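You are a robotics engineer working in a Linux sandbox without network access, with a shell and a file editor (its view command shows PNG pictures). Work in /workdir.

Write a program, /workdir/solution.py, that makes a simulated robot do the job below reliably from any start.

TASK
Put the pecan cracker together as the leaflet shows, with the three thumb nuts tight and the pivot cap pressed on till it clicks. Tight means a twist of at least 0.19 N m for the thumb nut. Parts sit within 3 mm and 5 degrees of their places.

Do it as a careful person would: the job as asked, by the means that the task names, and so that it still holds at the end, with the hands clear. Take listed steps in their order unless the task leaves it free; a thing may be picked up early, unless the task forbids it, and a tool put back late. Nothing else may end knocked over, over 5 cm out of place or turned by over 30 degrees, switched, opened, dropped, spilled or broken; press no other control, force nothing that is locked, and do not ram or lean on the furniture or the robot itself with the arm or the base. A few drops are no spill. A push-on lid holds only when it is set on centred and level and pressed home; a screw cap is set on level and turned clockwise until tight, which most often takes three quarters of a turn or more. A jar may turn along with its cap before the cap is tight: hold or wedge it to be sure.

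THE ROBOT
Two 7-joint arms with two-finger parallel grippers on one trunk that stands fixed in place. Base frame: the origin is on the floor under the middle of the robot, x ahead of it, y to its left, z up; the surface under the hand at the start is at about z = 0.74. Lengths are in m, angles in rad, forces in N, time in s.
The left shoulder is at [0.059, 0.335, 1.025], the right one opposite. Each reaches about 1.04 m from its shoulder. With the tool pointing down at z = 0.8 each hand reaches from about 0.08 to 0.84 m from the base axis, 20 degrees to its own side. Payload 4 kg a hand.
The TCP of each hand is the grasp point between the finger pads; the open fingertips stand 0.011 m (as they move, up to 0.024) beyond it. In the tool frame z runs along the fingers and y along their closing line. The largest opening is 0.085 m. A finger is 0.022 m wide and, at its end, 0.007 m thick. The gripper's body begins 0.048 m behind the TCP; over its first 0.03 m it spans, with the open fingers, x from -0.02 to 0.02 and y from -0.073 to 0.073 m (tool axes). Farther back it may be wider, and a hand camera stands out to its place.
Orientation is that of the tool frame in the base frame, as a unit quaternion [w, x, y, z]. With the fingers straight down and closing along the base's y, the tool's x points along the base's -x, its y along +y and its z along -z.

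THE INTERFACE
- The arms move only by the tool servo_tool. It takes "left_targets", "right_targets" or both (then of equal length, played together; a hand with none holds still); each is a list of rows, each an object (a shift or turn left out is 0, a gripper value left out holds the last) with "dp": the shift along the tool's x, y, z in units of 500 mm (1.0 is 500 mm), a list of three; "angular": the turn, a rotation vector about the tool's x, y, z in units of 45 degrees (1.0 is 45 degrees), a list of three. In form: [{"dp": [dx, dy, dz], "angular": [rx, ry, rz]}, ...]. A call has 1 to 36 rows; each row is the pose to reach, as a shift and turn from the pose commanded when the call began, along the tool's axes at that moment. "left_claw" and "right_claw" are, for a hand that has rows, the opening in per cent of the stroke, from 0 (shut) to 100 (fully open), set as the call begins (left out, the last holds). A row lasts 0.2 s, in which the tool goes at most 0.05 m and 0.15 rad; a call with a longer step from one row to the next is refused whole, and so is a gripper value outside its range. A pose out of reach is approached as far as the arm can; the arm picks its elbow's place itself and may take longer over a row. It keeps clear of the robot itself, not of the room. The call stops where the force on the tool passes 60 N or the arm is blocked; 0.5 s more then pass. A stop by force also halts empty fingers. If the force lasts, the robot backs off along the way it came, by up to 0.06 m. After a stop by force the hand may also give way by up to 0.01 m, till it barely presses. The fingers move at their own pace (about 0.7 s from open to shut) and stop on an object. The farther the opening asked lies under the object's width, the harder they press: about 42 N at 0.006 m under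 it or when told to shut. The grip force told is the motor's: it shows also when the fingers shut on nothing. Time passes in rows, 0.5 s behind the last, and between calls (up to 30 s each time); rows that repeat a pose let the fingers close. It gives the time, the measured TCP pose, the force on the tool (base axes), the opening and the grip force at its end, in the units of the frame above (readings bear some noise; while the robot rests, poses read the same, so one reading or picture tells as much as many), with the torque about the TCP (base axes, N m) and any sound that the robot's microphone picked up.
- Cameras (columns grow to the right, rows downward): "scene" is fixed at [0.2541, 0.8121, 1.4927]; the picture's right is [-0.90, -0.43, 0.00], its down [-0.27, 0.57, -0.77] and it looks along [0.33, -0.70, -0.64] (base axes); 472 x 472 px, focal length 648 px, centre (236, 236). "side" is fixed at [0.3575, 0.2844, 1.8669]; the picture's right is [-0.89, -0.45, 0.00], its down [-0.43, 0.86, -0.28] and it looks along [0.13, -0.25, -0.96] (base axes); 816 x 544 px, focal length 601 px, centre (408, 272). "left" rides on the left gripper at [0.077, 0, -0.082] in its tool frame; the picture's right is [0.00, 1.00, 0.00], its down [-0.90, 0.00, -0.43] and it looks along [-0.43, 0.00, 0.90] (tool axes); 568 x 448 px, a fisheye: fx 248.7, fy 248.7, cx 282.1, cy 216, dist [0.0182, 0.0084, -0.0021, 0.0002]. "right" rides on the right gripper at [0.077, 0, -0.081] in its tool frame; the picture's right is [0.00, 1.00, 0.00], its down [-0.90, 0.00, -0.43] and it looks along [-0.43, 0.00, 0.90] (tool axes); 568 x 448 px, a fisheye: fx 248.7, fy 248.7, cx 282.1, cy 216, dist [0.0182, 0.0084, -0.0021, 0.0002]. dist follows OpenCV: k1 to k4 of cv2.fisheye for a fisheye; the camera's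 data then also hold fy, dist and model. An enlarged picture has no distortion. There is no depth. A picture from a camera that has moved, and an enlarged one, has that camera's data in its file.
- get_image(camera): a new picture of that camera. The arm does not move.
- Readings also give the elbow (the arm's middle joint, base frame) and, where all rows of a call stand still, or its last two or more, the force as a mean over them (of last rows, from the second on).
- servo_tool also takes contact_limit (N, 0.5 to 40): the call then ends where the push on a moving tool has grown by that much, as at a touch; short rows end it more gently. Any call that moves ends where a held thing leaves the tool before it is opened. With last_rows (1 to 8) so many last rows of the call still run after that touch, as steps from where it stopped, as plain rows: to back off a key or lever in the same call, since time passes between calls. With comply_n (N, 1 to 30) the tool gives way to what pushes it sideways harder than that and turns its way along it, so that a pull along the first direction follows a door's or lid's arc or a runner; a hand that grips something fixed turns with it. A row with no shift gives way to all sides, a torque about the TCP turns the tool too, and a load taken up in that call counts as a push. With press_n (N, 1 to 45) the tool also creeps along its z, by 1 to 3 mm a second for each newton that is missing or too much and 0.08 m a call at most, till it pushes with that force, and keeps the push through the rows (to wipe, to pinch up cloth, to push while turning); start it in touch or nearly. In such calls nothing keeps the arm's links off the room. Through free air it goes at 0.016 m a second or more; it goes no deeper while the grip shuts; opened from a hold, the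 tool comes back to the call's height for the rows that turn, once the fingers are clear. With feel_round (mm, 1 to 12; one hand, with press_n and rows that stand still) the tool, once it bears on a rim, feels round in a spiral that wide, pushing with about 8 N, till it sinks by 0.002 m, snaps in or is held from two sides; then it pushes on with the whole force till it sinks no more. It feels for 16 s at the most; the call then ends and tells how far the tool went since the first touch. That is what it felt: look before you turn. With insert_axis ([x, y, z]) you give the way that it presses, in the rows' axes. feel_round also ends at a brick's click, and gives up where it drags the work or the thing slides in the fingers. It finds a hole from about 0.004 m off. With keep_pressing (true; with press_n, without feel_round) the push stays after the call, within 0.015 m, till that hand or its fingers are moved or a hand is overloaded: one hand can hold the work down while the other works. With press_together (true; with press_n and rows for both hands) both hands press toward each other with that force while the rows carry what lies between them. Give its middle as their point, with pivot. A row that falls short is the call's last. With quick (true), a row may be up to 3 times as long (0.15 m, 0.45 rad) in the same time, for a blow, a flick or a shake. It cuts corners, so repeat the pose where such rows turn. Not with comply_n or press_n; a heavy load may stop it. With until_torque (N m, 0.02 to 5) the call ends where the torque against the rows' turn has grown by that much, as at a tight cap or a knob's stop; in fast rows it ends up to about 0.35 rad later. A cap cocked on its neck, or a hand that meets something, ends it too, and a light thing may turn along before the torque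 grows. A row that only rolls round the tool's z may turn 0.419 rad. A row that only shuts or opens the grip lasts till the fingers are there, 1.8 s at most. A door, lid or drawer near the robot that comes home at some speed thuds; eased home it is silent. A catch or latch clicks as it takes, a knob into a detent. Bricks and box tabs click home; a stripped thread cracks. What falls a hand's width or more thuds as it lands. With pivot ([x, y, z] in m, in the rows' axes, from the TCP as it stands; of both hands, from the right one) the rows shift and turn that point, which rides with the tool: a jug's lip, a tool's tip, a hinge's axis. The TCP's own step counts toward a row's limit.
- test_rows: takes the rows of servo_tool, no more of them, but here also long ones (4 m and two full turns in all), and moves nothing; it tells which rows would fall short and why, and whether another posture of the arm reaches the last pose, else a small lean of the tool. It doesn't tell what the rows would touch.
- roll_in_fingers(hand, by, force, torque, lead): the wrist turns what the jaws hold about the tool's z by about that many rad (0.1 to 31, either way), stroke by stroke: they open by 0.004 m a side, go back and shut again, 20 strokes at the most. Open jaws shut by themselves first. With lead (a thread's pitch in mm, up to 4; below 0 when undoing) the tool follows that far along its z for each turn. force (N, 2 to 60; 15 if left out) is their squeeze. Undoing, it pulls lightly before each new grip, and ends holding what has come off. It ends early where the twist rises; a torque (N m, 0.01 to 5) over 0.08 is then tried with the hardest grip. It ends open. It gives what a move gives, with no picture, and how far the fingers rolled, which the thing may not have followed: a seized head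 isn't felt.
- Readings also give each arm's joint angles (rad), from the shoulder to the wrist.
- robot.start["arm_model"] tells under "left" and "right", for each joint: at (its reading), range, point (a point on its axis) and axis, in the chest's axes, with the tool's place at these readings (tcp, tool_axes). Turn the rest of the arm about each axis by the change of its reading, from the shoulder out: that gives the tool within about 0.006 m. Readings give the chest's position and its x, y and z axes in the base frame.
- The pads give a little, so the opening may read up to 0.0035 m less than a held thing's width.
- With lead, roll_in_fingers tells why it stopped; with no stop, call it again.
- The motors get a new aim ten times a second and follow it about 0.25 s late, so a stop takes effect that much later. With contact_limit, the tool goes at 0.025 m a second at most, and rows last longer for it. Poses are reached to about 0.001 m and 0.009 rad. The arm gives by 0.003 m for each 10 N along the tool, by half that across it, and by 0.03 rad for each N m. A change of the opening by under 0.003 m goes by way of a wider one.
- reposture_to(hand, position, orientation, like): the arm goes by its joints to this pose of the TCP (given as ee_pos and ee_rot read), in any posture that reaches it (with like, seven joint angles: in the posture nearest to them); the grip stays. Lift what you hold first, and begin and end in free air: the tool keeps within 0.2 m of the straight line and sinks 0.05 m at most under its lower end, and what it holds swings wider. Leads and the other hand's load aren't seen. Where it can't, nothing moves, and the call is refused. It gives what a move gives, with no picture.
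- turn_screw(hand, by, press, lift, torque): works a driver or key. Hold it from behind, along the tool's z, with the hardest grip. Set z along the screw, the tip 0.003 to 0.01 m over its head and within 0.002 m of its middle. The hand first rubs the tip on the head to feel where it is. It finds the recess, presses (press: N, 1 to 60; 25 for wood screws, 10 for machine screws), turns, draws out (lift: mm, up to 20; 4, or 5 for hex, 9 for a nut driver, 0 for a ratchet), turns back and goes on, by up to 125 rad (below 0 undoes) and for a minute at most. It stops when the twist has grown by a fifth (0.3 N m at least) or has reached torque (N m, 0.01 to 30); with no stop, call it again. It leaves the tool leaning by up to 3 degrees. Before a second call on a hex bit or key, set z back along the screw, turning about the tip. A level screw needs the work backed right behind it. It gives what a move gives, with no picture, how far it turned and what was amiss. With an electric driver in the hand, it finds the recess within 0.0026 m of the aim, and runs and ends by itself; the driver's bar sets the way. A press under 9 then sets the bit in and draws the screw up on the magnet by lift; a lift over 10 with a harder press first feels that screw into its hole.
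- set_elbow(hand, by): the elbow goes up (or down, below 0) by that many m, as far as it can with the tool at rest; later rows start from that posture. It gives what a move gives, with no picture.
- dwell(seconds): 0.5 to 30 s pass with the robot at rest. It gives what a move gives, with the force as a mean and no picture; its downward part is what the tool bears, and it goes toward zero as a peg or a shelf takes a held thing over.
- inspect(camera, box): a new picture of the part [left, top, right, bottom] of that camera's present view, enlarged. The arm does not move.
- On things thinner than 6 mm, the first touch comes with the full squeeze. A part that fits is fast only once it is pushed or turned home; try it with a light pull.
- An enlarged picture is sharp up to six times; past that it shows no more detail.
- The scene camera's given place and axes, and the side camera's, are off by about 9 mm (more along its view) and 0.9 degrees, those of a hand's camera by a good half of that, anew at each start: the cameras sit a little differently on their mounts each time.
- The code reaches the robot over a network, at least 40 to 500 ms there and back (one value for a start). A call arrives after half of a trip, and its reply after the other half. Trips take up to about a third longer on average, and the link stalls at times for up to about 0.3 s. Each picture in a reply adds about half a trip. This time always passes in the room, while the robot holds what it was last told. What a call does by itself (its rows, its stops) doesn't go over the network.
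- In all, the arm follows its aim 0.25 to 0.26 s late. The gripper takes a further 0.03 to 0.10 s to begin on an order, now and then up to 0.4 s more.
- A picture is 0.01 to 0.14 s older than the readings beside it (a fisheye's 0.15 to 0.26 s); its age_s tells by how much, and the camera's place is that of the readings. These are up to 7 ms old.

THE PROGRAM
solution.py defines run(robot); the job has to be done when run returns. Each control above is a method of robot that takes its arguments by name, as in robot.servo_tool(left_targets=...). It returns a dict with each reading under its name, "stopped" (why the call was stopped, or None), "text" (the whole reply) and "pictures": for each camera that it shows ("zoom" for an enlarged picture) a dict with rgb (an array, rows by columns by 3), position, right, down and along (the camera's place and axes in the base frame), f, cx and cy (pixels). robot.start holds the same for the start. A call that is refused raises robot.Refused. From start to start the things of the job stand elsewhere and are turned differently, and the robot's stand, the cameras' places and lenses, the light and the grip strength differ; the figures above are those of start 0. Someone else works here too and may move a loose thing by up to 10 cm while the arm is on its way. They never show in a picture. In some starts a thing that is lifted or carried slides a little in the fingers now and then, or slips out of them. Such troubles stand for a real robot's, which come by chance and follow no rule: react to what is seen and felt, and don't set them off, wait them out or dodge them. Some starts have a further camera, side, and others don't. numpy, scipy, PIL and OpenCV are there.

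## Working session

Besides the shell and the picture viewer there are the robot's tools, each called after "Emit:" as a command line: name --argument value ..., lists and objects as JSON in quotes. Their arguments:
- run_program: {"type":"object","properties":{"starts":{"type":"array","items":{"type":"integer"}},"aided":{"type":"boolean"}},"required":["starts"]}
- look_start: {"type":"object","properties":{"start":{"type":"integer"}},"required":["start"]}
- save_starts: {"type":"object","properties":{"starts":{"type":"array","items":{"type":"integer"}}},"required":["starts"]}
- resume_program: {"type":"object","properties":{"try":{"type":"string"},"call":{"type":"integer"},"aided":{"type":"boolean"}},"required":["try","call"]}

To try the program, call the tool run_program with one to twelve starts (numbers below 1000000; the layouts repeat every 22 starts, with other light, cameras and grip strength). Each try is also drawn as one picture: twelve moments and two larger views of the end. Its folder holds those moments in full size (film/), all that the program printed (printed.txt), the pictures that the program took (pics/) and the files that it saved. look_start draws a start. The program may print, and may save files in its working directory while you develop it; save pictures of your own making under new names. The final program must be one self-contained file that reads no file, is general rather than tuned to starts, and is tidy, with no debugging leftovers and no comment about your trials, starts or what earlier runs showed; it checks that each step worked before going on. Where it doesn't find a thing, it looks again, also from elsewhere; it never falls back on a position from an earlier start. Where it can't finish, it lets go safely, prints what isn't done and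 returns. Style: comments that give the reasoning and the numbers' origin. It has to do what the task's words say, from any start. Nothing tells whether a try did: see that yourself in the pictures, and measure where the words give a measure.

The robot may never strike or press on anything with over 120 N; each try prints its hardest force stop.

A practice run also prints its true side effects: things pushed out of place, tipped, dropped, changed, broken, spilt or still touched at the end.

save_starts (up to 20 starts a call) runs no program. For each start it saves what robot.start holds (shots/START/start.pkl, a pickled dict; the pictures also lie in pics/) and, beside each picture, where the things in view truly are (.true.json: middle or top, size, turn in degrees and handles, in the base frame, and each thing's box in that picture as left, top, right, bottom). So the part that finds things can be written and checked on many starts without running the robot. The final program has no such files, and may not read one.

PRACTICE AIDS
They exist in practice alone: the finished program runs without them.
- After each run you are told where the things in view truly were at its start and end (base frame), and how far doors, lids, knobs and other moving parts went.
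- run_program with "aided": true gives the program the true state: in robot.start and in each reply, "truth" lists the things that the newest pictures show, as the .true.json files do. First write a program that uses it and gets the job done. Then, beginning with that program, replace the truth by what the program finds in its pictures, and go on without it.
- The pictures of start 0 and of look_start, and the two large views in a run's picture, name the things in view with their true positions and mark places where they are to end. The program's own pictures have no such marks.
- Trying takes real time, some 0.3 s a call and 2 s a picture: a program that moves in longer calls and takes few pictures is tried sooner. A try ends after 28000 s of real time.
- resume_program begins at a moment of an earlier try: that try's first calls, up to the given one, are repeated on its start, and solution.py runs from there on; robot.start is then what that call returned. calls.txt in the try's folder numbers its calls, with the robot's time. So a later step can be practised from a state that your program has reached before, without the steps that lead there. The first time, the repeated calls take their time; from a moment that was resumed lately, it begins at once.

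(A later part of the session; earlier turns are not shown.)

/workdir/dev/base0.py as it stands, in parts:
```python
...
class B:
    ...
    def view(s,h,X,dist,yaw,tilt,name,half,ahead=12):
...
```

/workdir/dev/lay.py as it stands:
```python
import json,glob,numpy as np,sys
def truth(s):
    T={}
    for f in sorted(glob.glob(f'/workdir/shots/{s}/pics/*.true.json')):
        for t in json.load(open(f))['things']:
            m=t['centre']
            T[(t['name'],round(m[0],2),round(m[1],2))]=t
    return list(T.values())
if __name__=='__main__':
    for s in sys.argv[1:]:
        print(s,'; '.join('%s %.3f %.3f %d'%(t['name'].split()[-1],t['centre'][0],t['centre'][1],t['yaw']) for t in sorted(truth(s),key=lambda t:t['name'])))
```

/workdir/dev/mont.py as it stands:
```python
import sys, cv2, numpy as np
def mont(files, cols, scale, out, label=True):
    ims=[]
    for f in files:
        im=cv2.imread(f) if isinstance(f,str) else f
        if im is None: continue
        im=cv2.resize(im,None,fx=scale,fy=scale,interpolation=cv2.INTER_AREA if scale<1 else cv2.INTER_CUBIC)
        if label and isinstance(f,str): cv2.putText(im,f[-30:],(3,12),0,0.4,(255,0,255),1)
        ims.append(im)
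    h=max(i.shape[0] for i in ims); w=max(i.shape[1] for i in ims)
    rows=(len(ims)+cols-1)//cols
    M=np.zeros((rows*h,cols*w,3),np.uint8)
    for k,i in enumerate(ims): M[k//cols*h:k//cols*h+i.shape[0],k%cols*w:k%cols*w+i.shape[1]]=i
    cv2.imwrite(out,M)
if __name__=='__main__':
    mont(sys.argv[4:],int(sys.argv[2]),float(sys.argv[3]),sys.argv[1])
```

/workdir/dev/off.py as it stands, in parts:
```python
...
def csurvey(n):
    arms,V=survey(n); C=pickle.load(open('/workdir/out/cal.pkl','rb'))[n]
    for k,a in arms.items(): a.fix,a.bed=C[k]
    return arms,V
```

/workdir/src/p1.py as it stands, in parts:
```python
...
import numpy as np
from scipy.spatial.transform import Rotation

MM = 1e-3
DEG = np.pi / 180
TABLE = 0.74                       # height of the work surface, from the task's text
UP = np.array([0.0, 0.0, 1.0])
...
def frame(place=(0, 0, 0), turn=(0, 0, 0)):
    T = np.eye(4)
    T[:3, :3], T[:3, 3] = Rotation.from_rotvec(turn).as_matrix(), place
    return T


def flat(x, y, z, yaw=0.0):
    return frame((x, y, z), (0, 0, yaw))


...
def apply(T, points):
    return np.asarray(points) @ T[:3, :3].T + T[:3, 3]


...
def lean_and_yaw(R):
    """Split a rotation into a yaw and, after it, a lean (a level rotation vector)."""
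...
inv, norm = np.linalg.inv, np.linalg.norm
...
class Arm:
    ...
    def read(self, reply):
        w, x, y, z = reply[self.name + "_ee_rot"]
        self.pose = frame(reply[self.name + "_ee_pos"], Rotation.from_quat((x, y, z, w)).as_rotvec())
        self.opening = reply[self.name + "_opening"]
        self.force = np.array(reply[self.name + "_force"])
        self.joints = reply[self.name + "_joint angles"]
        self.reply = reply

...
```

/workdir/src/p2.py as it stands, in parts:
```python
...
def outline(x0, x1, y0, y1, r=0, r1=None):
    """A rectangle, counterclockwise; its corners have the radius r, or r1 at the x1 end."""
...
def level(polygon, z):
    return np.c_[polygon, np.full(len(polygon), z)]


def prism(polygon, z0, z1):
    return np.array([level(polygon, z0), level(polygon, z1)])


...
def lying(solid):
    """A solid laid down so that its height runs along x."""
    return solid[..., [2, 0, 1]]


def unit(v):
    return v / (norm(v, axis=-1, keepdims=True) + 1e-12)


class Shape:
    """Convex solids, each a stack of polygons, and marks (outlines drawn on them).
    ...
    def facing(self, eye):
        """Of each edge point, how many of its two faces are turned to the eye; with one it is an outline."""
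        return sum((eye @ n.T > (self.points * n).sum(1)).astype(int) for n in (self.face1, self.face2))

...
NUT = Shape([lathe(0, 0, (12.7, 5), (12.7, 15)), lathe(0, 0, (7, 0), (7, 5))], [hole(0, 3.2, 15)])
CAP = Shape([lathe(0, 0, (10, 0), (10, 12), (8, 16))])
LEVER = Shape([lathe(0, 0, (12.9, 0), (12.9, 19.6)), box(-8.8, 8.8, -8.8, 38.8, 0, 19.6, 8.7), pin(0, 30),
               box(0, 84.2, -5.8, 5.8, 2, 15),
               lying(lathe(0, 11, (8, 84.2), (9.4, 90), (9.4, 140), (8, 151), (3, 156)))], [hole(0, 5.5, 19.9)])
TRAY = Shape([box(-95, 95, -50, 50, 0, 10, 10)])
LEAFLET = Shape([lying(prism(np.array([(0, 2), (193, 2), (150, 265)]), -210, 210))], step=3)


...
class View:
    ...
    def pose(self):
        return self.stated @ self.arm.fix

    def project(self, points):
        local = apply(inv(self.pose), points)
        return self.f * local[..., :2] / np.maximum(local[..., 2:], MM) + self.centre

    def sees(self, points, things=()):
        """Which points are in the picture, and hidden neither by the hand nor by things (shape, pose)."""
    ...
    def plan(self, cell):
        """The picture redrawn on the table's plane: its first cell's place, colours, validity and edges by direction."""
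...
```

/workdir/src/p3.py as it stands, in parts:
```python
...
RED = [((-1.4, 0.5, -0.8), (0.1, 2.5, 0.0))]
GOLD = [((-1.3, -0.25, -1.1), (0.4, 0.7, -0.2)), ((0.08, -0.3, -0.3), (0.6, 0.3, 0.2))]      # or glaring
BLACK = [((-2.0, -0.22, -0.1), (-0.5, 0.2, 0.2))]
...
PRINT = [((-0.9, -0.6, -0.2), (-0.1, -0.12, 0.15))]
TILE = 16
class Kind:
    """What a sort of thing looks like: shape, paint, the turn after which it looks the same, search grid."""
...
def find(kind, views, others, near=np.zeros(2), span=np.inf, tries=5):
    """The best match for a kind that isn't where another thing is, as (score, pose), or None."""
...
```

```bash
cd /workdir; cat src/p3.py; echo ------; cat dev/off.py; echo ------; cat dev/t5.py; echo -----; cat dev/run_s.py
```

```text
# ---------------------------------------------------------------- finding things

# Paints as boxes in a View's three channels (lightness, red against green, blue), measured under many lights.
GREEN = [((-1.3, -0.9, -0.2), (-0.3, -0.25, 0.2))]
RED = [((-1.4, 0.5, -0.8), (0.1, 2.5, 0.0))]
GOLD = [((-1.3, -0.25, -1.1), (0.4, 0.7, -0.2)), ((0.08, -0.3, -0.3), (0.6, 0.3, 0.2))]      # or glaring
BLACK = [((-2.0, -0.22, -0.1), (-0.5, 0.2, 0.2))]
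GREY = [((-1.2, -0.2, -0.1), (-0.4, 0.15, 0.2))]
STEEL = [((-0.75, -0.25, -0.12), (0.6, 0.15, 0.25))]
CLEAR = [((-0.5, -0.22, -0.08), (0.0, -0.04, 0.12))]
PRINT = [((-0.9, -0.6, -0.2), (-0.1, -0.12, 0.15))]
TILE = 16


class Kind:
    """What a sort of thing looks like: shape, paint, the turn after which it looks the same, search grid."""

    def __init__(self, name, shape, paint, period=360, cell=1.5, pose=np.eye(4)):
        self.name, self.shape, self.paint, self.period, self.cell = name, shape, paint, period * DEG, cell * MM
        self.rough = Shape(shape.solids, shape.marks, step=2.5 * cell)
        self.yaws = np.linspace(0, self.period, int(self.period * shape.radius / (3 * self.cell)) + 1, endpoint=False)
        corners = shape.solids[0].reshape(-1, 3) * MM
        inside = corners.mean(0) + 0.62 * (corners - corners.mean(0))
        self.inside = inside[np.linspace(0, len(inside) - 1, 12).astype(int)]

    def painted(self, colours):
        return np.any([((colours > low) & (colours < high)).all(-1) for low, high in self.paint], axis=0)

    def search(self, view, near, span):
        """Slide the outline over the view at every yaw; the best (score, pose) of each tile of the table."""
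        origin, colours, ways = view.plan(self.cell)
        paint = (self.painted(colours) * ways[-1]).astype(np.float32)
        pad = TILE + int(2 * self.shape.radius / self.cell)
        layers = np.pad(np.concatenate([ways, paint[None]]), ((0, 0), (pad, pad), (pad, pad)))
        windows = np.lib.stride_tricks.sliding_window_view(layers, (TILE, TILE), axis=(1, 2))
        around = np.ones((TILE + int(self.shape.radius / self.cell),) * 2)
        worth = cv2.dilate(cv2.dilate(paint, np.ones((3, 3))) * ways[:-1].max(0), around)
        turns = np.array([flat(0, 0, 0, yaw)[:3, :3] for yaw in self.yaws])
        middle, eye = self.shape.middle * (1, 1, 0), view.pose[:3, 3]
        points, inside, tangents = (p @ turns.transpose(0, 2, 1) for p in (
            self.rough.points - middle, self.inside - middle, self.rough.tangents))

        def cells(p):      # where points show on the table's plane, as corners of windows
            ground = eye[:2] + (p - eye)[..., :2] * (eye[2] - TABLE) / np.maximum(eye[2] - p[..., 2:], 0.01)
            index = np.ceil((ground - origin) / self.cell).astype(int) + pad - TILE // 2
            return np.clip(index, 0, np.subtract(windows.shape[1:3], 1)).T

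        found = []
        for ij in itertools.product(*(range(TILE // 2, n, TILE) for n in paint.shape)):
            centre = np.r_[origin + np.multiply(ij, self.cell), TABLE]
            if worth[ij] < 0.5 or norm(centre[:2] - near[:2]) > span + TILE * self.cell:
                continue
            yaw, k = np.nonzero(self.rough.facing((eye - centre) @ turns + middle) == 1)
            p, t = points[yaw, k] + centre, tangents[yaw, k]
            along = t[:, :2] + t[:, 2:] * (p - eye)[:, :2] / np.maximum(eye[2] - p[:, 2:], 0.01)
            way = np.round(np.arctan2(along[:, 0], -along[:, 1]) / (15 * DEG)).astype(int) % 12
            i, j = cells(p)
            weight = (self.rough.weights[k] * norm(along, axis=1).clip(0, 1)).astype(np.float32)
            share = weight * (yaw == np.arange(len(turns))[:, None])
            seen = np.maximum(share @ windows[12, i, j, TILE // 2, TILE // 2], min(0.7, 0.06 / self.shape.radius) * share.sum(1))
            score = share @ windows[way, i, j].reshape(len(k), -1) / seen[:, None]
            i, j = cells(inside + centre)
            score += 0.3 * (windows[13, i, j].mean(0).reshape(score.shape) - 1)
            best, di, dj = np.unravel_index(score.argmax(), (len(turns), TILE, TILE))
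            place = centre + np.array([di - TILE // 2, dj - TILE // 2, 0]) * self.cell
            found.append((score.max(), flat(*place, self.yaws[best]) @ frame(-middle)))
        return found

    def paint_share(self, T, views):
        points = apply(T, self.inside)
        hits = np.concatenate([self.painted(view.sample(view.project(points)[None])[0])[view.sees(points)]
                               for view in views])
        return hits.mean() if len(hits) else 0.0

    def same_place(self, A, B, within):
        return norm(apply(A, self.shape.middle) - apply(B, self.shape.middle)) < within and (
            not self.period or abs(wrap(difference(A, B)[5] * 2 * np.pi / self.period)) < 0.5)


class Thing:
    def __init__(self, kind, pose):
        self.kind, self.shape, self.pose = kind, kind.shape, pose

    @property
    def middle(self):
        return apply(self.pose, self.shape.middle)

    def gap(self, shape, T):
        """The room between this thing and another shape; below 0 they overlap."""
        apart = norm(self.middle - apply(T, shape.middle)) - self.shape.radius - shape.radius
        if apart > 0.03:
            return apart
        between = inv(self.pose) @ T
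        return min(self.shape.gap(apply(between, shape.points[::2])), shape.gap(apply(inv(between), self.shape.points[::2])))


KINDS = {kind.name: kind for kind in (
    Kind("bed", BED, GREEN, cell=5), Kind("leaflet", LEAFLET, PRINT, cell=6), Kind("lever", LEVER, RED, cell=2.5),
    Kind("tray", TRAY, GREY, 180, cell=4), Kind("bar", BAR, GOLD), Kind("keeper", KEEPER, BLACK, 180),
    Kind("ram", RAM, STEEL), Kind("anvil", ANVIL, STEEL), Kind("guard", GUARD, CLEAR, 180),
    Kind("nut", NUT, GOLD, 0), Kind("cap", CAP, BLACK, 0))}


def find(kind, views, others, near=np.zeros(2), span=np.inf, tries=5):
    """The best match for a kind that isn't where another thing is, as (score, pose), or None."""
    found = sorted((c for view in views for c in kind.search(view, near, span)), key=lambda c: -c[0])
    solid = [thing for thing in others if thing.kind.name != "tray"]
    cover = [(thing.shape, thing.pose) for thing in solid if thing.kind.name != "guard"]
    tried, best = [], None
    for score, T in found:
        if score < 0.3 or len(tried) >= tries:
            break
        if any(kind.same_place(T, other, 4 * kind.cell) for other in tried) or any(
                thing.gap(kind.shape, T) < -4 * MM for thing in solid):
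            continue
        tried.append(T)
        cell = kind.cell / MM
        T, quality, seen = fit(kind.shape, T, views, (10, 10, 2, 0.5, 0.5, 10), (2.5 * cell, 1.5 * cell, cell, 1.5), cover)
        score = quality * min(1, 0.3 + kind.paint_share(T, views))
        DEBUG.append((kind.name,round(found[0][0],2),round(quality,2),round(score,2),int(seen),apply(T,kind.shape.middle)[:2].round(3)))
        if best is None or score > best[0]:
            best = score, T
    return best if best and best[0] > 0.4 else None
DEBUG=[]
------
# offline helpers
import sys,pickle,glob,time
sys.path.insert(0,'/workdir/dev')
from lay import truth
from mont import mont
import glob as _g
for _f in sorted(_g.glob('/workdir/src/p[1-4].py')): exec(compile(open(_f).read(),_f,'exec'))
np.set_printoptions(precision=2,suppress=True,linewidth=200)
class FakeArm(Arm):
    def __init__(s,name): s.name=name; s.fix=np.eye(4); s.mounts=[]; s.side=1 if name=='left' else -1; s.shoulder=np.array([0.06,0.33*s.side,1.025])
def load_views(pics):
    arms={n:FakeArm(n) for n in('left','right')}
    for p in pics: arms[p['arm']].mounts.append(inv(p['tool'])@camera_pose(p))
    V=[]
    for p in pics:
        a=arms[p['arm']]; a.opening=p['opening']; v=View(p,a); v.rgb=p['rgb']; V.append(v)
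    return arms,V
def survey(n): return load_views(pickle.load(open(glob.glob(f'/workdir/runs/*_start{n}/survey.pkl')[0],'rb')))
KN={'bed':('bed',(0,0),0),'block':('anvil',(-6,0),0),'ram':('ram',(32,0),0),'plate':('keeper',(0,0),90),'lever':('lever',(-71.5,-13),0),'bar':('bar',(0,0),0),'guard':('guard',(0,0),0),'nut':('nut',(0,0),0),'cap':('cap',(0,0),0),'tray':('tray',(0,0),0)}
def tposes(n):
    out=[]
    for t in truth(n%22):
        k=t['name'].split()[-1]
        if k not in KN: continue
        name,o,y=KN[k]
        out.append((name,flat(*t['centre'][:2],t['foot_top_z'][0],t['yaw']*DEG)@flat(o[0]*MM,o[1]*MM,0,y*DEG)))
    return out
def draw(view,shape,T,im=None,s=1,col=(255,0,255),things=(),mask=True):
    if im is None: im=cv2.resize(view.rgb[:,:,::-1],None,fx=s,fy=s,interpolation=cv2.INTER_CUBIC)
    eye=apply(inv(T),view.pose[:3,3]); f=shape.facing(eye)
    i=np.flatnonzero((f==1)|(f==2)&shape.sharp); i=i[~shape.hides(eye,shape.points[i])]
    P=apply(T,shape.points[i])
    if mask: P=P[view.sees(P,things)]
    for u in view.project(P):
        if abs(u).max()<5000: cv2.circle(im,tuple(np.round(((u+.5)*s-.5)*16).astype(int)),10,col,-1,cv2.LINE_AA,4)
    return im
def csurvey(n):
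    arms,V=survey(n); C=pickle.load(open('/workdir/out/cal.pkl','rb'))[n]
    for k,a in arms.items(): a.fix,a.bed=C[k]
    return arms,V
------
from off import *
for n in map(int,sys.argv[1:]):
    arms,V=csurvey(n); t0=time.time(); TR=tposes(n); things=[]; o='%d'%n
    for name in ['bed','leaflet','lever','tray','bar','keeper','ram','anvil','guard','nut','nut','nut','cap']:
        k=KINDS[name]; t1=time.time(); DEBUG.clear()
        b=find(k,V[:6],things)
        if b is None: o+=' %s:NONE'%name; print('   ',DEBUG); continue
        things.append(Thing(k,b[1]))
        sec=max([d[3] for d in DEBUG if norm(d[5]-things[-1].middle[:2])>0.03 and not any(norm(d[5]-T[:2,3])<0.01 and kk==name for kk,T in TR)]+[0])
        if name=='leaflet': o+=' leaf(%.2f %.2f %d) %.2f/%.2f'%(*b[1][:2,3],lean_and_yaw(b[1])[1]/DEG,b[0],sec); continue
        e=min([difference(b[1],T) for kk,T in TR if kk==name],key=lambda d:norm(d[:2]))
        ey=wrap(e[5]*2*np.pi/k.period)*k.period/2/np.pi if k.period else 0
        bad=norm(e[:3])>0.004 or abs(ey)>4*DEG
        o+=' %s %.2f/%.2f%s'%(name[:3],b[0],sec,' BAD%s'%np.r_[e[:3]*1e3,ey/DEG].round() if bad else '')
    print(o,'t=%.0f'%(time.time()-t0),flush=True)
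-----
import pickle,time
class View:
    def __init__(s,pic,arm): s.pic=dict(pic); s.pic.update(arm=arm.name,tool=arm.pose,opening=arm.opening,truth=None)
def run(robot):
    left,right=Arm(robot,'left'),Arm(robot,'right')
    out=[]
    def spot(x,y,pitch): return frame((x,y,1.08),(0,-pitch*DEG,0))@DOWN
    def go(a,T):
        s=a.move(T)
        if s: print(a.name,s,a.reply['text'][-400:])
    for a,plan in ((right,[(0.69,-0.33,4),(0.52,-0.33,-14)]),(left,[(0.52,0.0,-14),(0.66,0.02,9),(0.69,0.33,4),(0.52,0.33,-14)])):
        for x,y,p in plan:
            go(a,spot(x,y,p))
            v=a.look((0.77 if p>0 else 0.47,y,TABLE),0.29 if p>0 else 0.24); out.append(v.pic)
        go(a,spot(0.40,0.45*a.side,0))
    bed=np.array([t for t in robot.start['truth'] if 'bed' in t['name']][0]['centre']); bed[2]=0.755
    for a in (left,right):
        o=bed[:2]-a.shoulder[:2]; az=np.arctan2(o[1],o[0]); xy=a.shoulder[:2]+o*min(1,0.69/norm(o))
        for u in (60,180,300):
            go(a,flat(*xy,0.90,az+a.side*u*DEG)@DOWN)
            out.append(a.look(bed,0.15).pic)
        go(a,spot(0.40,0.45*a.side,0))
    pickle.dump(out,open('survey.pkl','wb'))
```

```bash
cd /workdir; kill -- -$(cat /tmp/bash_jobs.1000/6f47b60d6dae/pid); sleep 1; cd dev; sed -i 's/if name==.leaflet.: o+=/if name=="leaflet": o+=/' t5.py; OMP_NUM_THREADS=1 timeout 500 python -m cProfile -o ../out/prof t5.py 121 | cut -c1-300; python - <<'E'
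import pstats
pstats.Stats('../out/prof').sort_stats('tottime').print_stats(14)
E
```

```text
    [('leaflet', np.float64(0.71), np.float64(0.5), np.float64(0.22), 683, array([ 0.95, -0.01])), ('leaflet', np.float64(0.71), np.float64(0.38), np.float64(0.17), 596, array([ 1.06, -0.1 ])), ('leaflet', np.float64(0.71), np.float64(0.39), np.float64(0.18), 644, array([ 0.98, -0.01])), ('leaflet',
121 bed 0.91/0.21 leaflet:NONE lev 0.80/0.34 tra 0.69/0.17 BAD[ 1. -0. -5.  0.] bar 0.88/0.39 kee 0.88/0.36 ram 0.79/0.52 anv 0.78/0.42 gua 0.86/0.31 nut 0.82/0.00 nut 0.77/0.00 nut 1.00/0.00 cap 0.73/0.42 t=147
Mon Dec 21 20:38:43 2026    ../out/prof

         3782171 function calls (3767454 primitive calls) in 149.190 seconds

   Ordered by: internal time
   List reduced from 2352 to 14 due to restriction <14>

   ncalls  tottime  percall  cumtime  percall filename:lineno(function)
       78   99.771    1.279  129.727    1.663 /workdir/src/p3.py:31(search)
     9078    8.825    0.001   11.408    0.001 /workdir/src/p2.py:87(hides)
   176902    8.115    0.000    8.115    0.000 {method 'reduce' of 'numpy.ufunc' objects}
    20446    6.173    0.000    9.039    0.000 /workdir/src/p3.py:45(cells)
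    35061    1.648    0.000    2.633    0.000 /workdir/src/p2.py:85(<genexpr>)
    23616    1.415    0.000    1.846    0.000 /workdir/src/p1.py:21(frame)
    11687    1.359    0.000    1.359    0.000 {method 'nonzero' of 'numpy.ndarray' objects}
     1464    1.140    0.001   15.633    0.011 /workdir/src/p2.py:193(edges)
    26347    1.122    0.000    1.132    0.000 /workdir/src/p1.py:35(apply)
    85542    1.022    0.000    1.022    0.000 {method 'astype' of 'numpy.ndarray' objects}

bash: kill: (-2824) - No such process
```

```bash
cd /workdir/dev; cat lay.py; python - <<'E'
from off import *
for n in range(22):
    for t in truth(n):
        if 'leaf' in t['name']: print(n,{k:(np.round(v,3).tolist() if not isinstance(v,str) else v) for k,v in t.items() if k in('name','centre','size','yaw','foot_top_z')})
E
cat t4.py | head -40
```

```text
import json,glob,numpy as np,sys
def truth(s):
    T={}
    for f in sorted(glob.glob(f'/workdir/shots/{s}/pics/*.true.json')):
        for t in json.load(open(f))['things']:
            m=t['centre']
            T[(t['name'],round(m[0],2),round(m[1],2))]=t
    return list(T.values())
if __name__=='__main__':
    for s in sys.argv[1:]:
        print(s,'; '.join('%s %.3f %.3f %d'%(t['name'].split()[-1],t['centre'][0],t['centre'][1],t['yaw']) for t in sorted(truth(s),key=lambda t:t['name'])))
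from off import *
def leaf(top=150,z0=2,w=210):
    return Shape([lying(prism(np.array([(0,z0),(193,z0),(top,265)])*[-1,1],-w,w)[:,::-1])],step=3)
arms,V=csurvey(126)
best=[]
for top in (100,110,120,130,140,150,160,170):
    S=leaf(top)
    T=flat(0.855,-0.15,TABLE,90*DEG)
    T,q,L=fit(S,T,V,(30,30,0.3,0.1,0.1,10),(25,15,10,6,3,2))
    print(top,T[:3,3]*1e3,lean_and_yaw(T)[1]/DEG,round(q,2),int(L)); best.append((q,top,T))
q,top,T=max(best,key=lambda b:b[0]); S=leaf(top)
mont([draw(v,S,T) for v in (V[0],V[3],V[4])],3,1,'/workdir/out/m1.png')
```

View /workdir/start0/pics/000_scene.png

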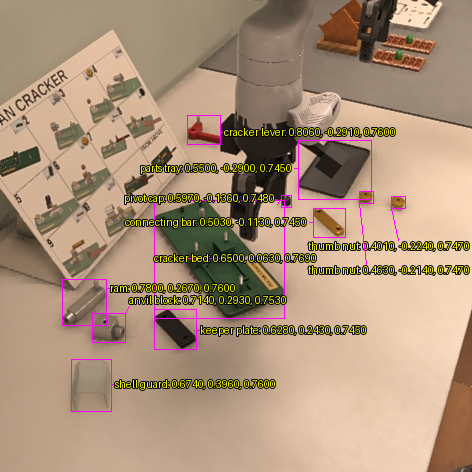

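```bash
cd /workdir/dev; cat mont.py; python - <<'E'
from off import *
ims=[]
for n in (121,122,124,128):
    arms,V=csurvey(n)
    ims+=[cv2.resize(V[k].rgb[:,:,::-1],(500,500)) for k in (4,3,0)]
mont(ims,3,1,'/workdir/out/m1.png')
print(V[0].rgb.shape)
E
```

```text
import sys, cv2, numpy as np
def mont(files, cols, scale, out, label=True):
    ims=[]
    for f in files:
        im=cv2.imread(f) if isinstance(f,str) else f
        if im is None: continue
        im=cv2.resize(im,None,fx=scale,fy=scale,interpolation=cv2.INTER_AREA if scale<1 else cv2.INTER_CUBIC)
        if label and isinstance(f,str): cv2.putText(im,f[-30:],(3,12),0,0.4,(255,0,255),1)
        ims.append(im)
    h=max(i.shape[0] for i in ims); w=max(i.shape[1] for i in ims)
    rows=(len(ims)+cols-1)//cols
    M=np.zeros((rows*h,cols*w,3),np.uint8)
    for k,i in enumerate(ims): M[k//cols*h:k//cols*h+i.shape[0],k%cols*w:k%cols*w+i.shape[1]]=i
    cv2.imwrite(out,M)
if __name__=='__main__':
    mont(sys.argv[4:],int(sys.argv[2]),float(sys.argv[3]),sys.argv[1])
(568, 568, 3)
```

View /workdir/out/m1.png

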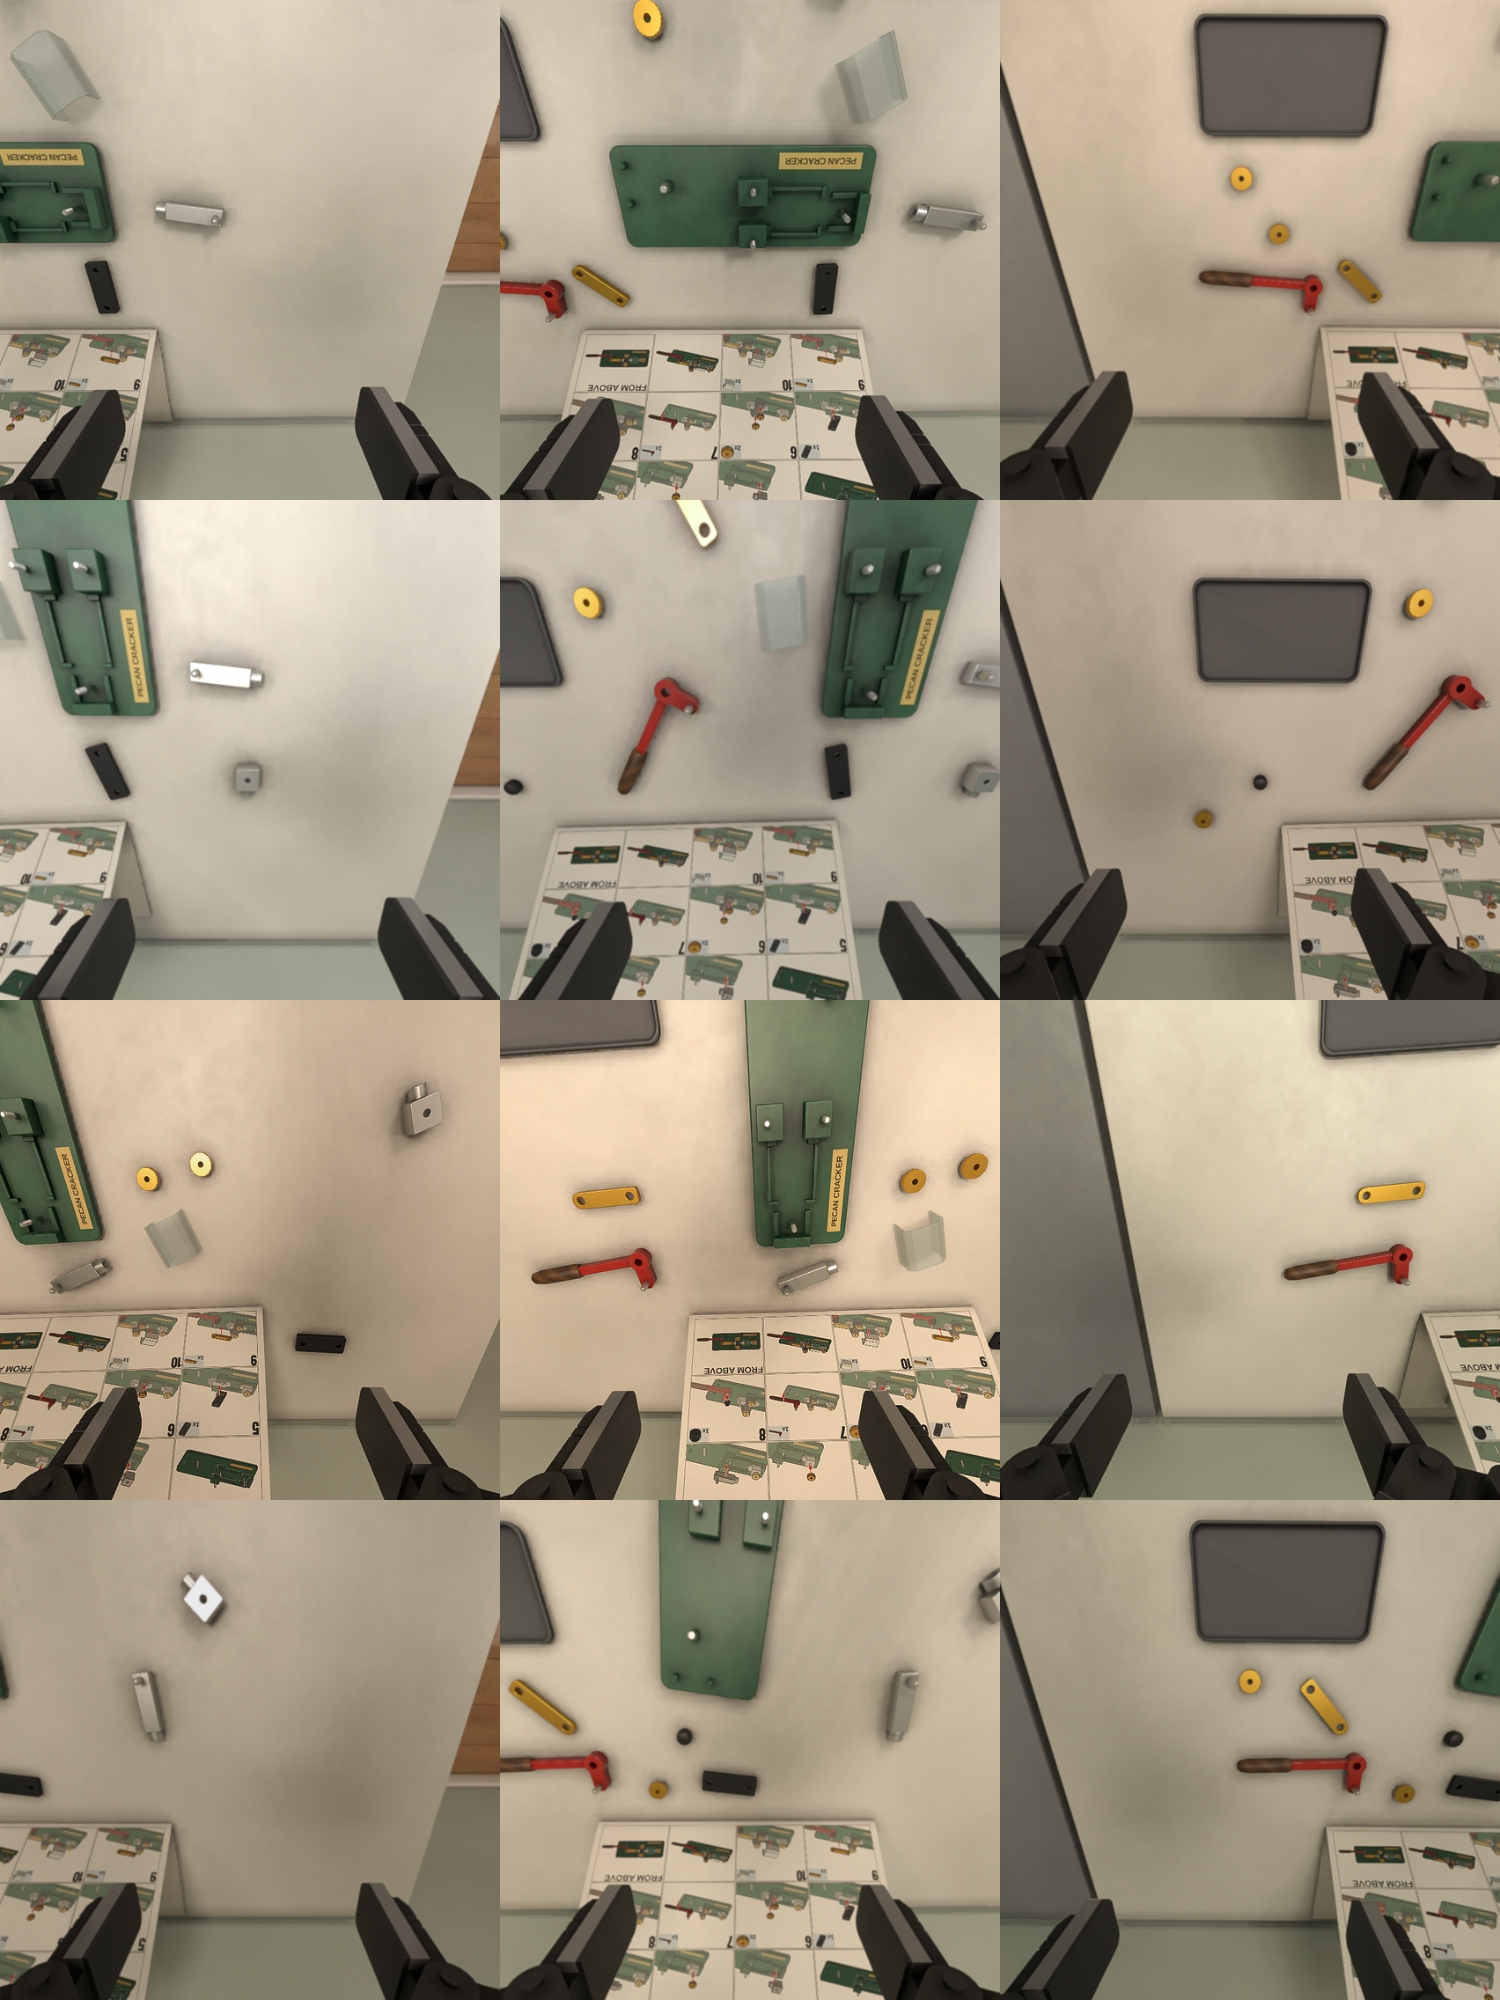

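```bash
cd /workdir/dev; python - <<'E'
from off import *
ims=[]
for n,xy in ((126,(0.855,-0.15)),(124,(0.84,0.13))):
    arms,V=csurvey(n)
    best=None
    for dy in (-0.03,0,0.03):
        T,q,L=fit(LEAFLET,flat(xy[0],xy[1]+dy,TABLE,-90*DEG),V,(30,30,0.3,0.1,0.1,10),(25,15,10,6,3,2))
        print(n,T[:3,3],lean_and_yaw(T)[1]/DEG,q,L)
        if best is None or q>best[0]: best=q,T
    T=best[1]
    u,s=np.meshgrid(np.arange(-230,230,.5),np.arange(320,-20,-.5))
    d=unit(np.array([0,150,263.]))
    P=(np.dstack([u,s*d[1],2+s*d[2]]))*MM
    for v in (V[3],):
        px=v.project(apply(T,P)).astype(np.float32)
        im=cv2.remap(v.rgb[:,:,::-1],px[...,0],px[...,1],cv2.INTER_CUBIC)
        for a in range(-200,201,50): cv2.putText(im,str(a),(int((a+230)*2)-10,675),0,.4,(255,0,0)); cv2.line(im,((a+230)*2,645),((a+230)*2,660),(255,0,0))
        for a in range(0,301,50): cv2.putText(im,str(a),(0,(320-a)*2),0,.4,(255,0,0)); cv2.line(im,(20,(320-a)*2),(40,(320-a)*2),(255,0,0))
        ims.append(im)
mont(ims,2,1,'/workdir/out/m1.png')
E
```

```text
126 [ 0.87 -0.17  0.74] -85.47248269446636 0.709494911153531 983.3860393486398
126 [ 0.87 -0.16  0.74] -85.64637218171686 0.8376637014474244 950.0832434203915
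126 [ 0.87 -0.13  0.74] -85.78993499992663 0.6235345713587838 1004.999124865451
124 [0.85 0.1  0.74] -87.40899821807687 0.29730663941809427 607.2815971324727
124 [0.85 0.13 0.74] -87.97583414426086 0.5006512909022729 559.0110670188608
124 [0.85 0.14 0.74] -88.00969464675885 0.5802152698207387 551.0231400425384
```

View /workdir/out/m1.png

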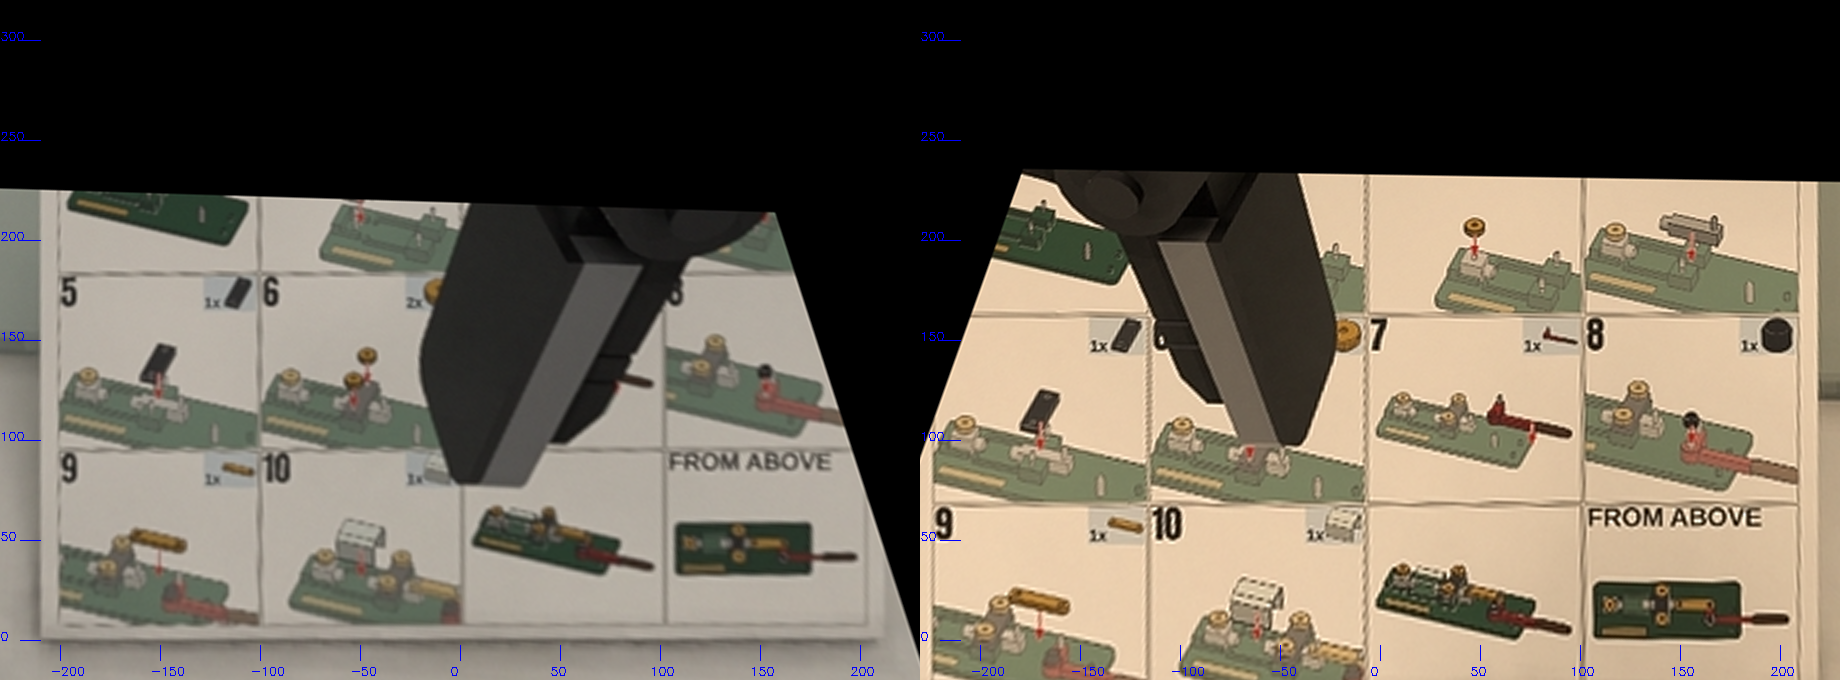

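```bash
cd /workdir; python - <<'E'
s=open('src/p2.py').read()
s=s.replace('''LEAFLET = Shape([lying(prism(np.array([(0, 2), (193, 2), (150, 265)]), -210, 210))], step=3)
''','''

def on_page(points):
    """From (across, up the page) to the leaflet's frame; the page leans back by 30 degrees."""
    return np.array(points) @ [(1, 0, 0), (0, 0.495, 0.869)] + (0, -0.3, 2.2)


LEAFLET = Shape([lying(prism(np.array([(0, 2), (193, 2), (150, 265)]), -210, 210))],
                [on_page(outline(*panel)) for panel in ((-100, 0, 8, 183), (101, 202, 8, 95), (-200, 101, 95, 183),
                                                        (107, 175, 33, 58))], step=3)
''')
open('src/p2.py','w').write(s)
s=open('src/p3.py').read()
old=s[s.index('class Kind:'):s.index('    def paint_share')]
new='''class Kind:
    """What a sort of thing looks like: shape, paint, the turn after which it looks the same, search grid (mm)."""

    def __init__(self, name, shape, paint, period=360, cell=2.0, spots=None, yaws=None):
        self.name, self.shape, self.paint, self.period, self.cell = name, shape, paint, period * DEG, cell * MM
        self.rough = Shape(shape.solids, shape.marks, step=2.5 * cell)
        count = int(self.period * shape.radius / (3 * self.cell)) + 1
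        self.yaws = np.linspace(0, self.period, count, endpoint=False) if yaws is None else yaws
        corners = shape.solids[0].reshape(-1, 3)
        if spots is None:
            spots = (0.38 * corners.mean(0) + 0.62 * corners)[np.linspace(0, len(corners) - 1, 12).astype(int)]
        self.spots = spots * MM       # where the paint should show

    def painted(self, colours):
        return np.any([((colours > low) & (colours < high)).all(-1) for low, high in self.paint], axis=0)

    def search(self, view, cover, near, span, floor):
        """Slide the outline over the view at every yaw; the best (score, pose) of each tile of the table."""
        origin, colours, ways = view.plan(self.cell)
        paint = (self.painted(colours) * ways[-1]).astype(np.float32)
        pad = TILE + int(2 * self.shape.radius / self.cell)
        layers = np.pad(np.concatenate([ways, paint[None]]), ((0, 0), (pad, pad), (pad, pad)))
        windows = np.lib.stride_tricks.sliding_window_view(layers, (TILE, TILE), axis=(1, 2))
        around = np.ones((TILE + int(self.shape.radius / self.cell),) * 2)
        worth = cv2.dilate(cv2.dilate(paint, np.ones((3, 3))) * ways[:-1].max(0), around)
        turns = np.array([flat(0, 0, 0, yaw)[:3, :3] for yaw in self.yaws])
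        middle, eye = self.shape.middle * (1, 1, 0), view.pose[:3, 3]
        points, spots, tangents = (p @ turns.transpose(0, 2, 1) for p in (
            self.rough.points - middle, self.spots - middle, self.rough.tangents))
        corners = level(outline(-1, 1, -1, 1), 0) * TILE * self.cell / 2

        def cells(p):      # where points show on the table's plane, as corners of windows
            ground = eye[:2] + (p - eye)[..., :2] * (eye[2] - TABLE) / np.maximum(eye[2] - p[..., 2:], 0.01)
            index = np.ceil((ground - origin) / self.cell).astype(int) + pad - TILE // 2
            return np.clip(index, 0, np.subtract(windows.shape[1:3], 1)).T

        found = []
        for ij in itertools.product(*(range(TILE // 2, n, TILE) for n in paint.shape)):
            centre = np.r_[origin + np.multiply(ij, self.cell), floor]
            if worth[ij] < 0.5 or norm(centre[:2] - near[:2]) > span + TILE * self.cell:
                continue
            if not view.sees(centre + corners + 5 * MM * UP, cover).any():
                continue
            yaw, k = np.nonzero(self.rough.facing((eye - centre) @ turns + middle) == 1)
            p, t = points[yaw, k] + centre, tangents[yaw, k]
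            along = t[:, :2] + t[:, 2:] * (p - eye)[:, :2] / np.maximum(eye[2] - p[:, 2:], 0.01)
            way = np.round(np.arctan2(along[:, 0], -along[:, 1]) / (15 * DEG)).astype(int) % 12
            i, j = cells(p)
            weight = (self.rough.weights[k] * norm(along, axis=1).clip(0, 1)).astype(np.float32)
            share = csr_matrix((weight, (yaw, np.arange(len(k)))))       # adds up each yaw's points
            least = min(0.7, 0.06 / self.shape.radius) * (share @ np.ones(len(k)))       # big things may be cut off
            seen = np.maximum(share @ windows[12, i, j, TILE // 2, TILE // 2], least)
            score = share @ windows[way, i, j].reshape(len(k), -1) / seen[:, None]
            i, j = cells(spots + centre)
            score += 0.3 * (windows[13, i, j].mean(0).reshape(score.shape) - 1)
            best, di, dj = np.unravel_index(score.argmax(), (len(turns), TILE, TILE))
            place = centre + np.array([di - TILE // 2, dj - TILE // 2, 0]) * self.cell
            found.append((score.max(), flat(*place, self.yaws[best]) @ frame(-middle)))
        return found

'''
s=s.replace(old,new).replace('self.inside','self.spots')
s=s.replace('''Kind("leaflet", LEAFLET, PRINT, cell=6), Kind("lever", LEVER, RED, cell=2.5),''','''Kind("lever", LEVER, RED, cell=3),
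    Kind("leaflet", LEAFLET, PRINT, cell=6, yaws=np.arange(-110, -69, 2.5) * DEG,       # it faces the reader
         spots=on_page([(-180, 25), (-55, 27), (30, 52), (60, 42), (160, 55), (115, 55), (-175, 115), (-75, 115)])),''')
s=s.replace('PRINT = [((-0.9, -0.6, -0.2), (-0.1, -0.12, 0.15))]','PRINT = [((-1.6, -0.9, -0.3), (-0.2, -0.1, 0.2))]')
old=s[s.index('def find('):s.index('    tried, best')]
new='''def find(kind, views, others, near=np.zeros(2), span=np.inf, floor=TABLE, tries=4):
    """The best match for a kind that isn't where another thing is, as (score, pose), or None."""
    solid = [thing for thing in others if thing.kind.name != "tray"]
    cover = [(thing.shape, thing.pose) for thing in solid if thing.kind.name != "guard"]
    large = [(shape, T) for shape, T in cover if shape.radius > 0.12]
    found = sorted((c for view in views for c in kind.search(view, large, near, span, floor)), key=lambda c: -c[0])
'''
s=s.replace(old,new)
s=s.replace("if score < 0.3 or len(tried) >= tries:","if score < 0.3 or len(tried) >= tries or best and best[0] > 0.8:")
s=s.replace('Kind("nut", NUT, GOLD, 0), Kind("cap", CAP, BLACK, 0)','Kind("nut", NUT, GOLD, 0, 1.5), Kind("cap", CAP, BLACK, 0, 1.5)')
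open('src/p3.py','w').write(s)
s=open('src/p1.py').read()
s=s.replace('from scipy.spatial.transform','from scipy.sparse import csr_matrix\nfrom scipy.spatial.transform')
open('src/p1.py','w').write(s)
E
cd dev; sed -i "s/e=min(\[difference(b\[1\],T) for kk,T in TR if kk==name\],key=lambda d:norm(d\[:2\]))/e=min([difference(b[1],T) for kk,T in TR if kk==name] or [np.ones(6)],key=lambda d:norm(d[:2]))/; s/print('   ',DEBUG)/print('   ',[d[1:] for d in DEBUG][:2])/" t5.py
OMP_NUM_THREADS=1 timeout 500 python -m cProfile -o ../out/prof t5.py 121 | cut -c1-300; python - <<'E'
import pstats
pstats.Stats('../out/prof').sort_stats('cumtime').print_stats(16)
E
```

```text
121 bed 0.91/0.00 leaf(0.85 -0.01 -89) 0.79/0.35 lev 0.79/0.29 tra 0.69/0.15 BAD[ 1. -0. -5.  0.] bar 0.88/0.00 kee 0.87/0.00 ram 0.80/0.34 anv 0.78/0.00 gua 0.86/0.00 nut 0.82/0.00 nut 0.77/0.00 nut 1.00/0.00 cap 0.73/0.42 t=59
Mon Dec 21 20:50:30 2026    ../out/prof

         6703659 function calls (6688858 primitive calls) in 61.033 seconds

   Ordered by: cumulative time
   List reduced from 2404 to 16 due to restriction <16>

   ncalls  tottime  percall  cumtime  percall filename:lineno(function)
    383/1    0.008    0.000   61.036   61.036 {built-in method builtins.exec}
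        1    0.005    0.005   61.036   61.036 t5.py:1(<module>)
       13    0.004    0.000   59.196    4.554 /workdir/src/p3.py:114(find)
1751/1673    0.010    0.000   51.391    0.031 {built-in method builtins.sorted}
     4859    0.005    0.000   51.380    0.011 /workdir/src/p3.py:119(<genexpr>)
       78   11.949    0.153   51.375    0.659 /workdir/src/p3.py:33(search)
     8493    1.230    0.000   25.508    0.003 /workdir/src/p2.py:189(sees)
    27735   17.041    0.001   20.924    0.001 /workdir/src/p2.py:87(hides)
       35    0.164    0.005    7.430    0.212 /workdir/src/p2.py:262(fit)
      816    0.437    0.001    6.945    0.009 /workdir/src/p2.py:202(edges)
   504164    4.880    0.000    4.880    0.000 {method 'reduce' of 'numpy.ufunc' objects}
       78    0.840    0.011    3.554    0.046 /workdir/src/p2.py:233(plan)
     9692    1.866    0.000    2.809    0.000 /workdir/src/p3.py:48(cells)
```

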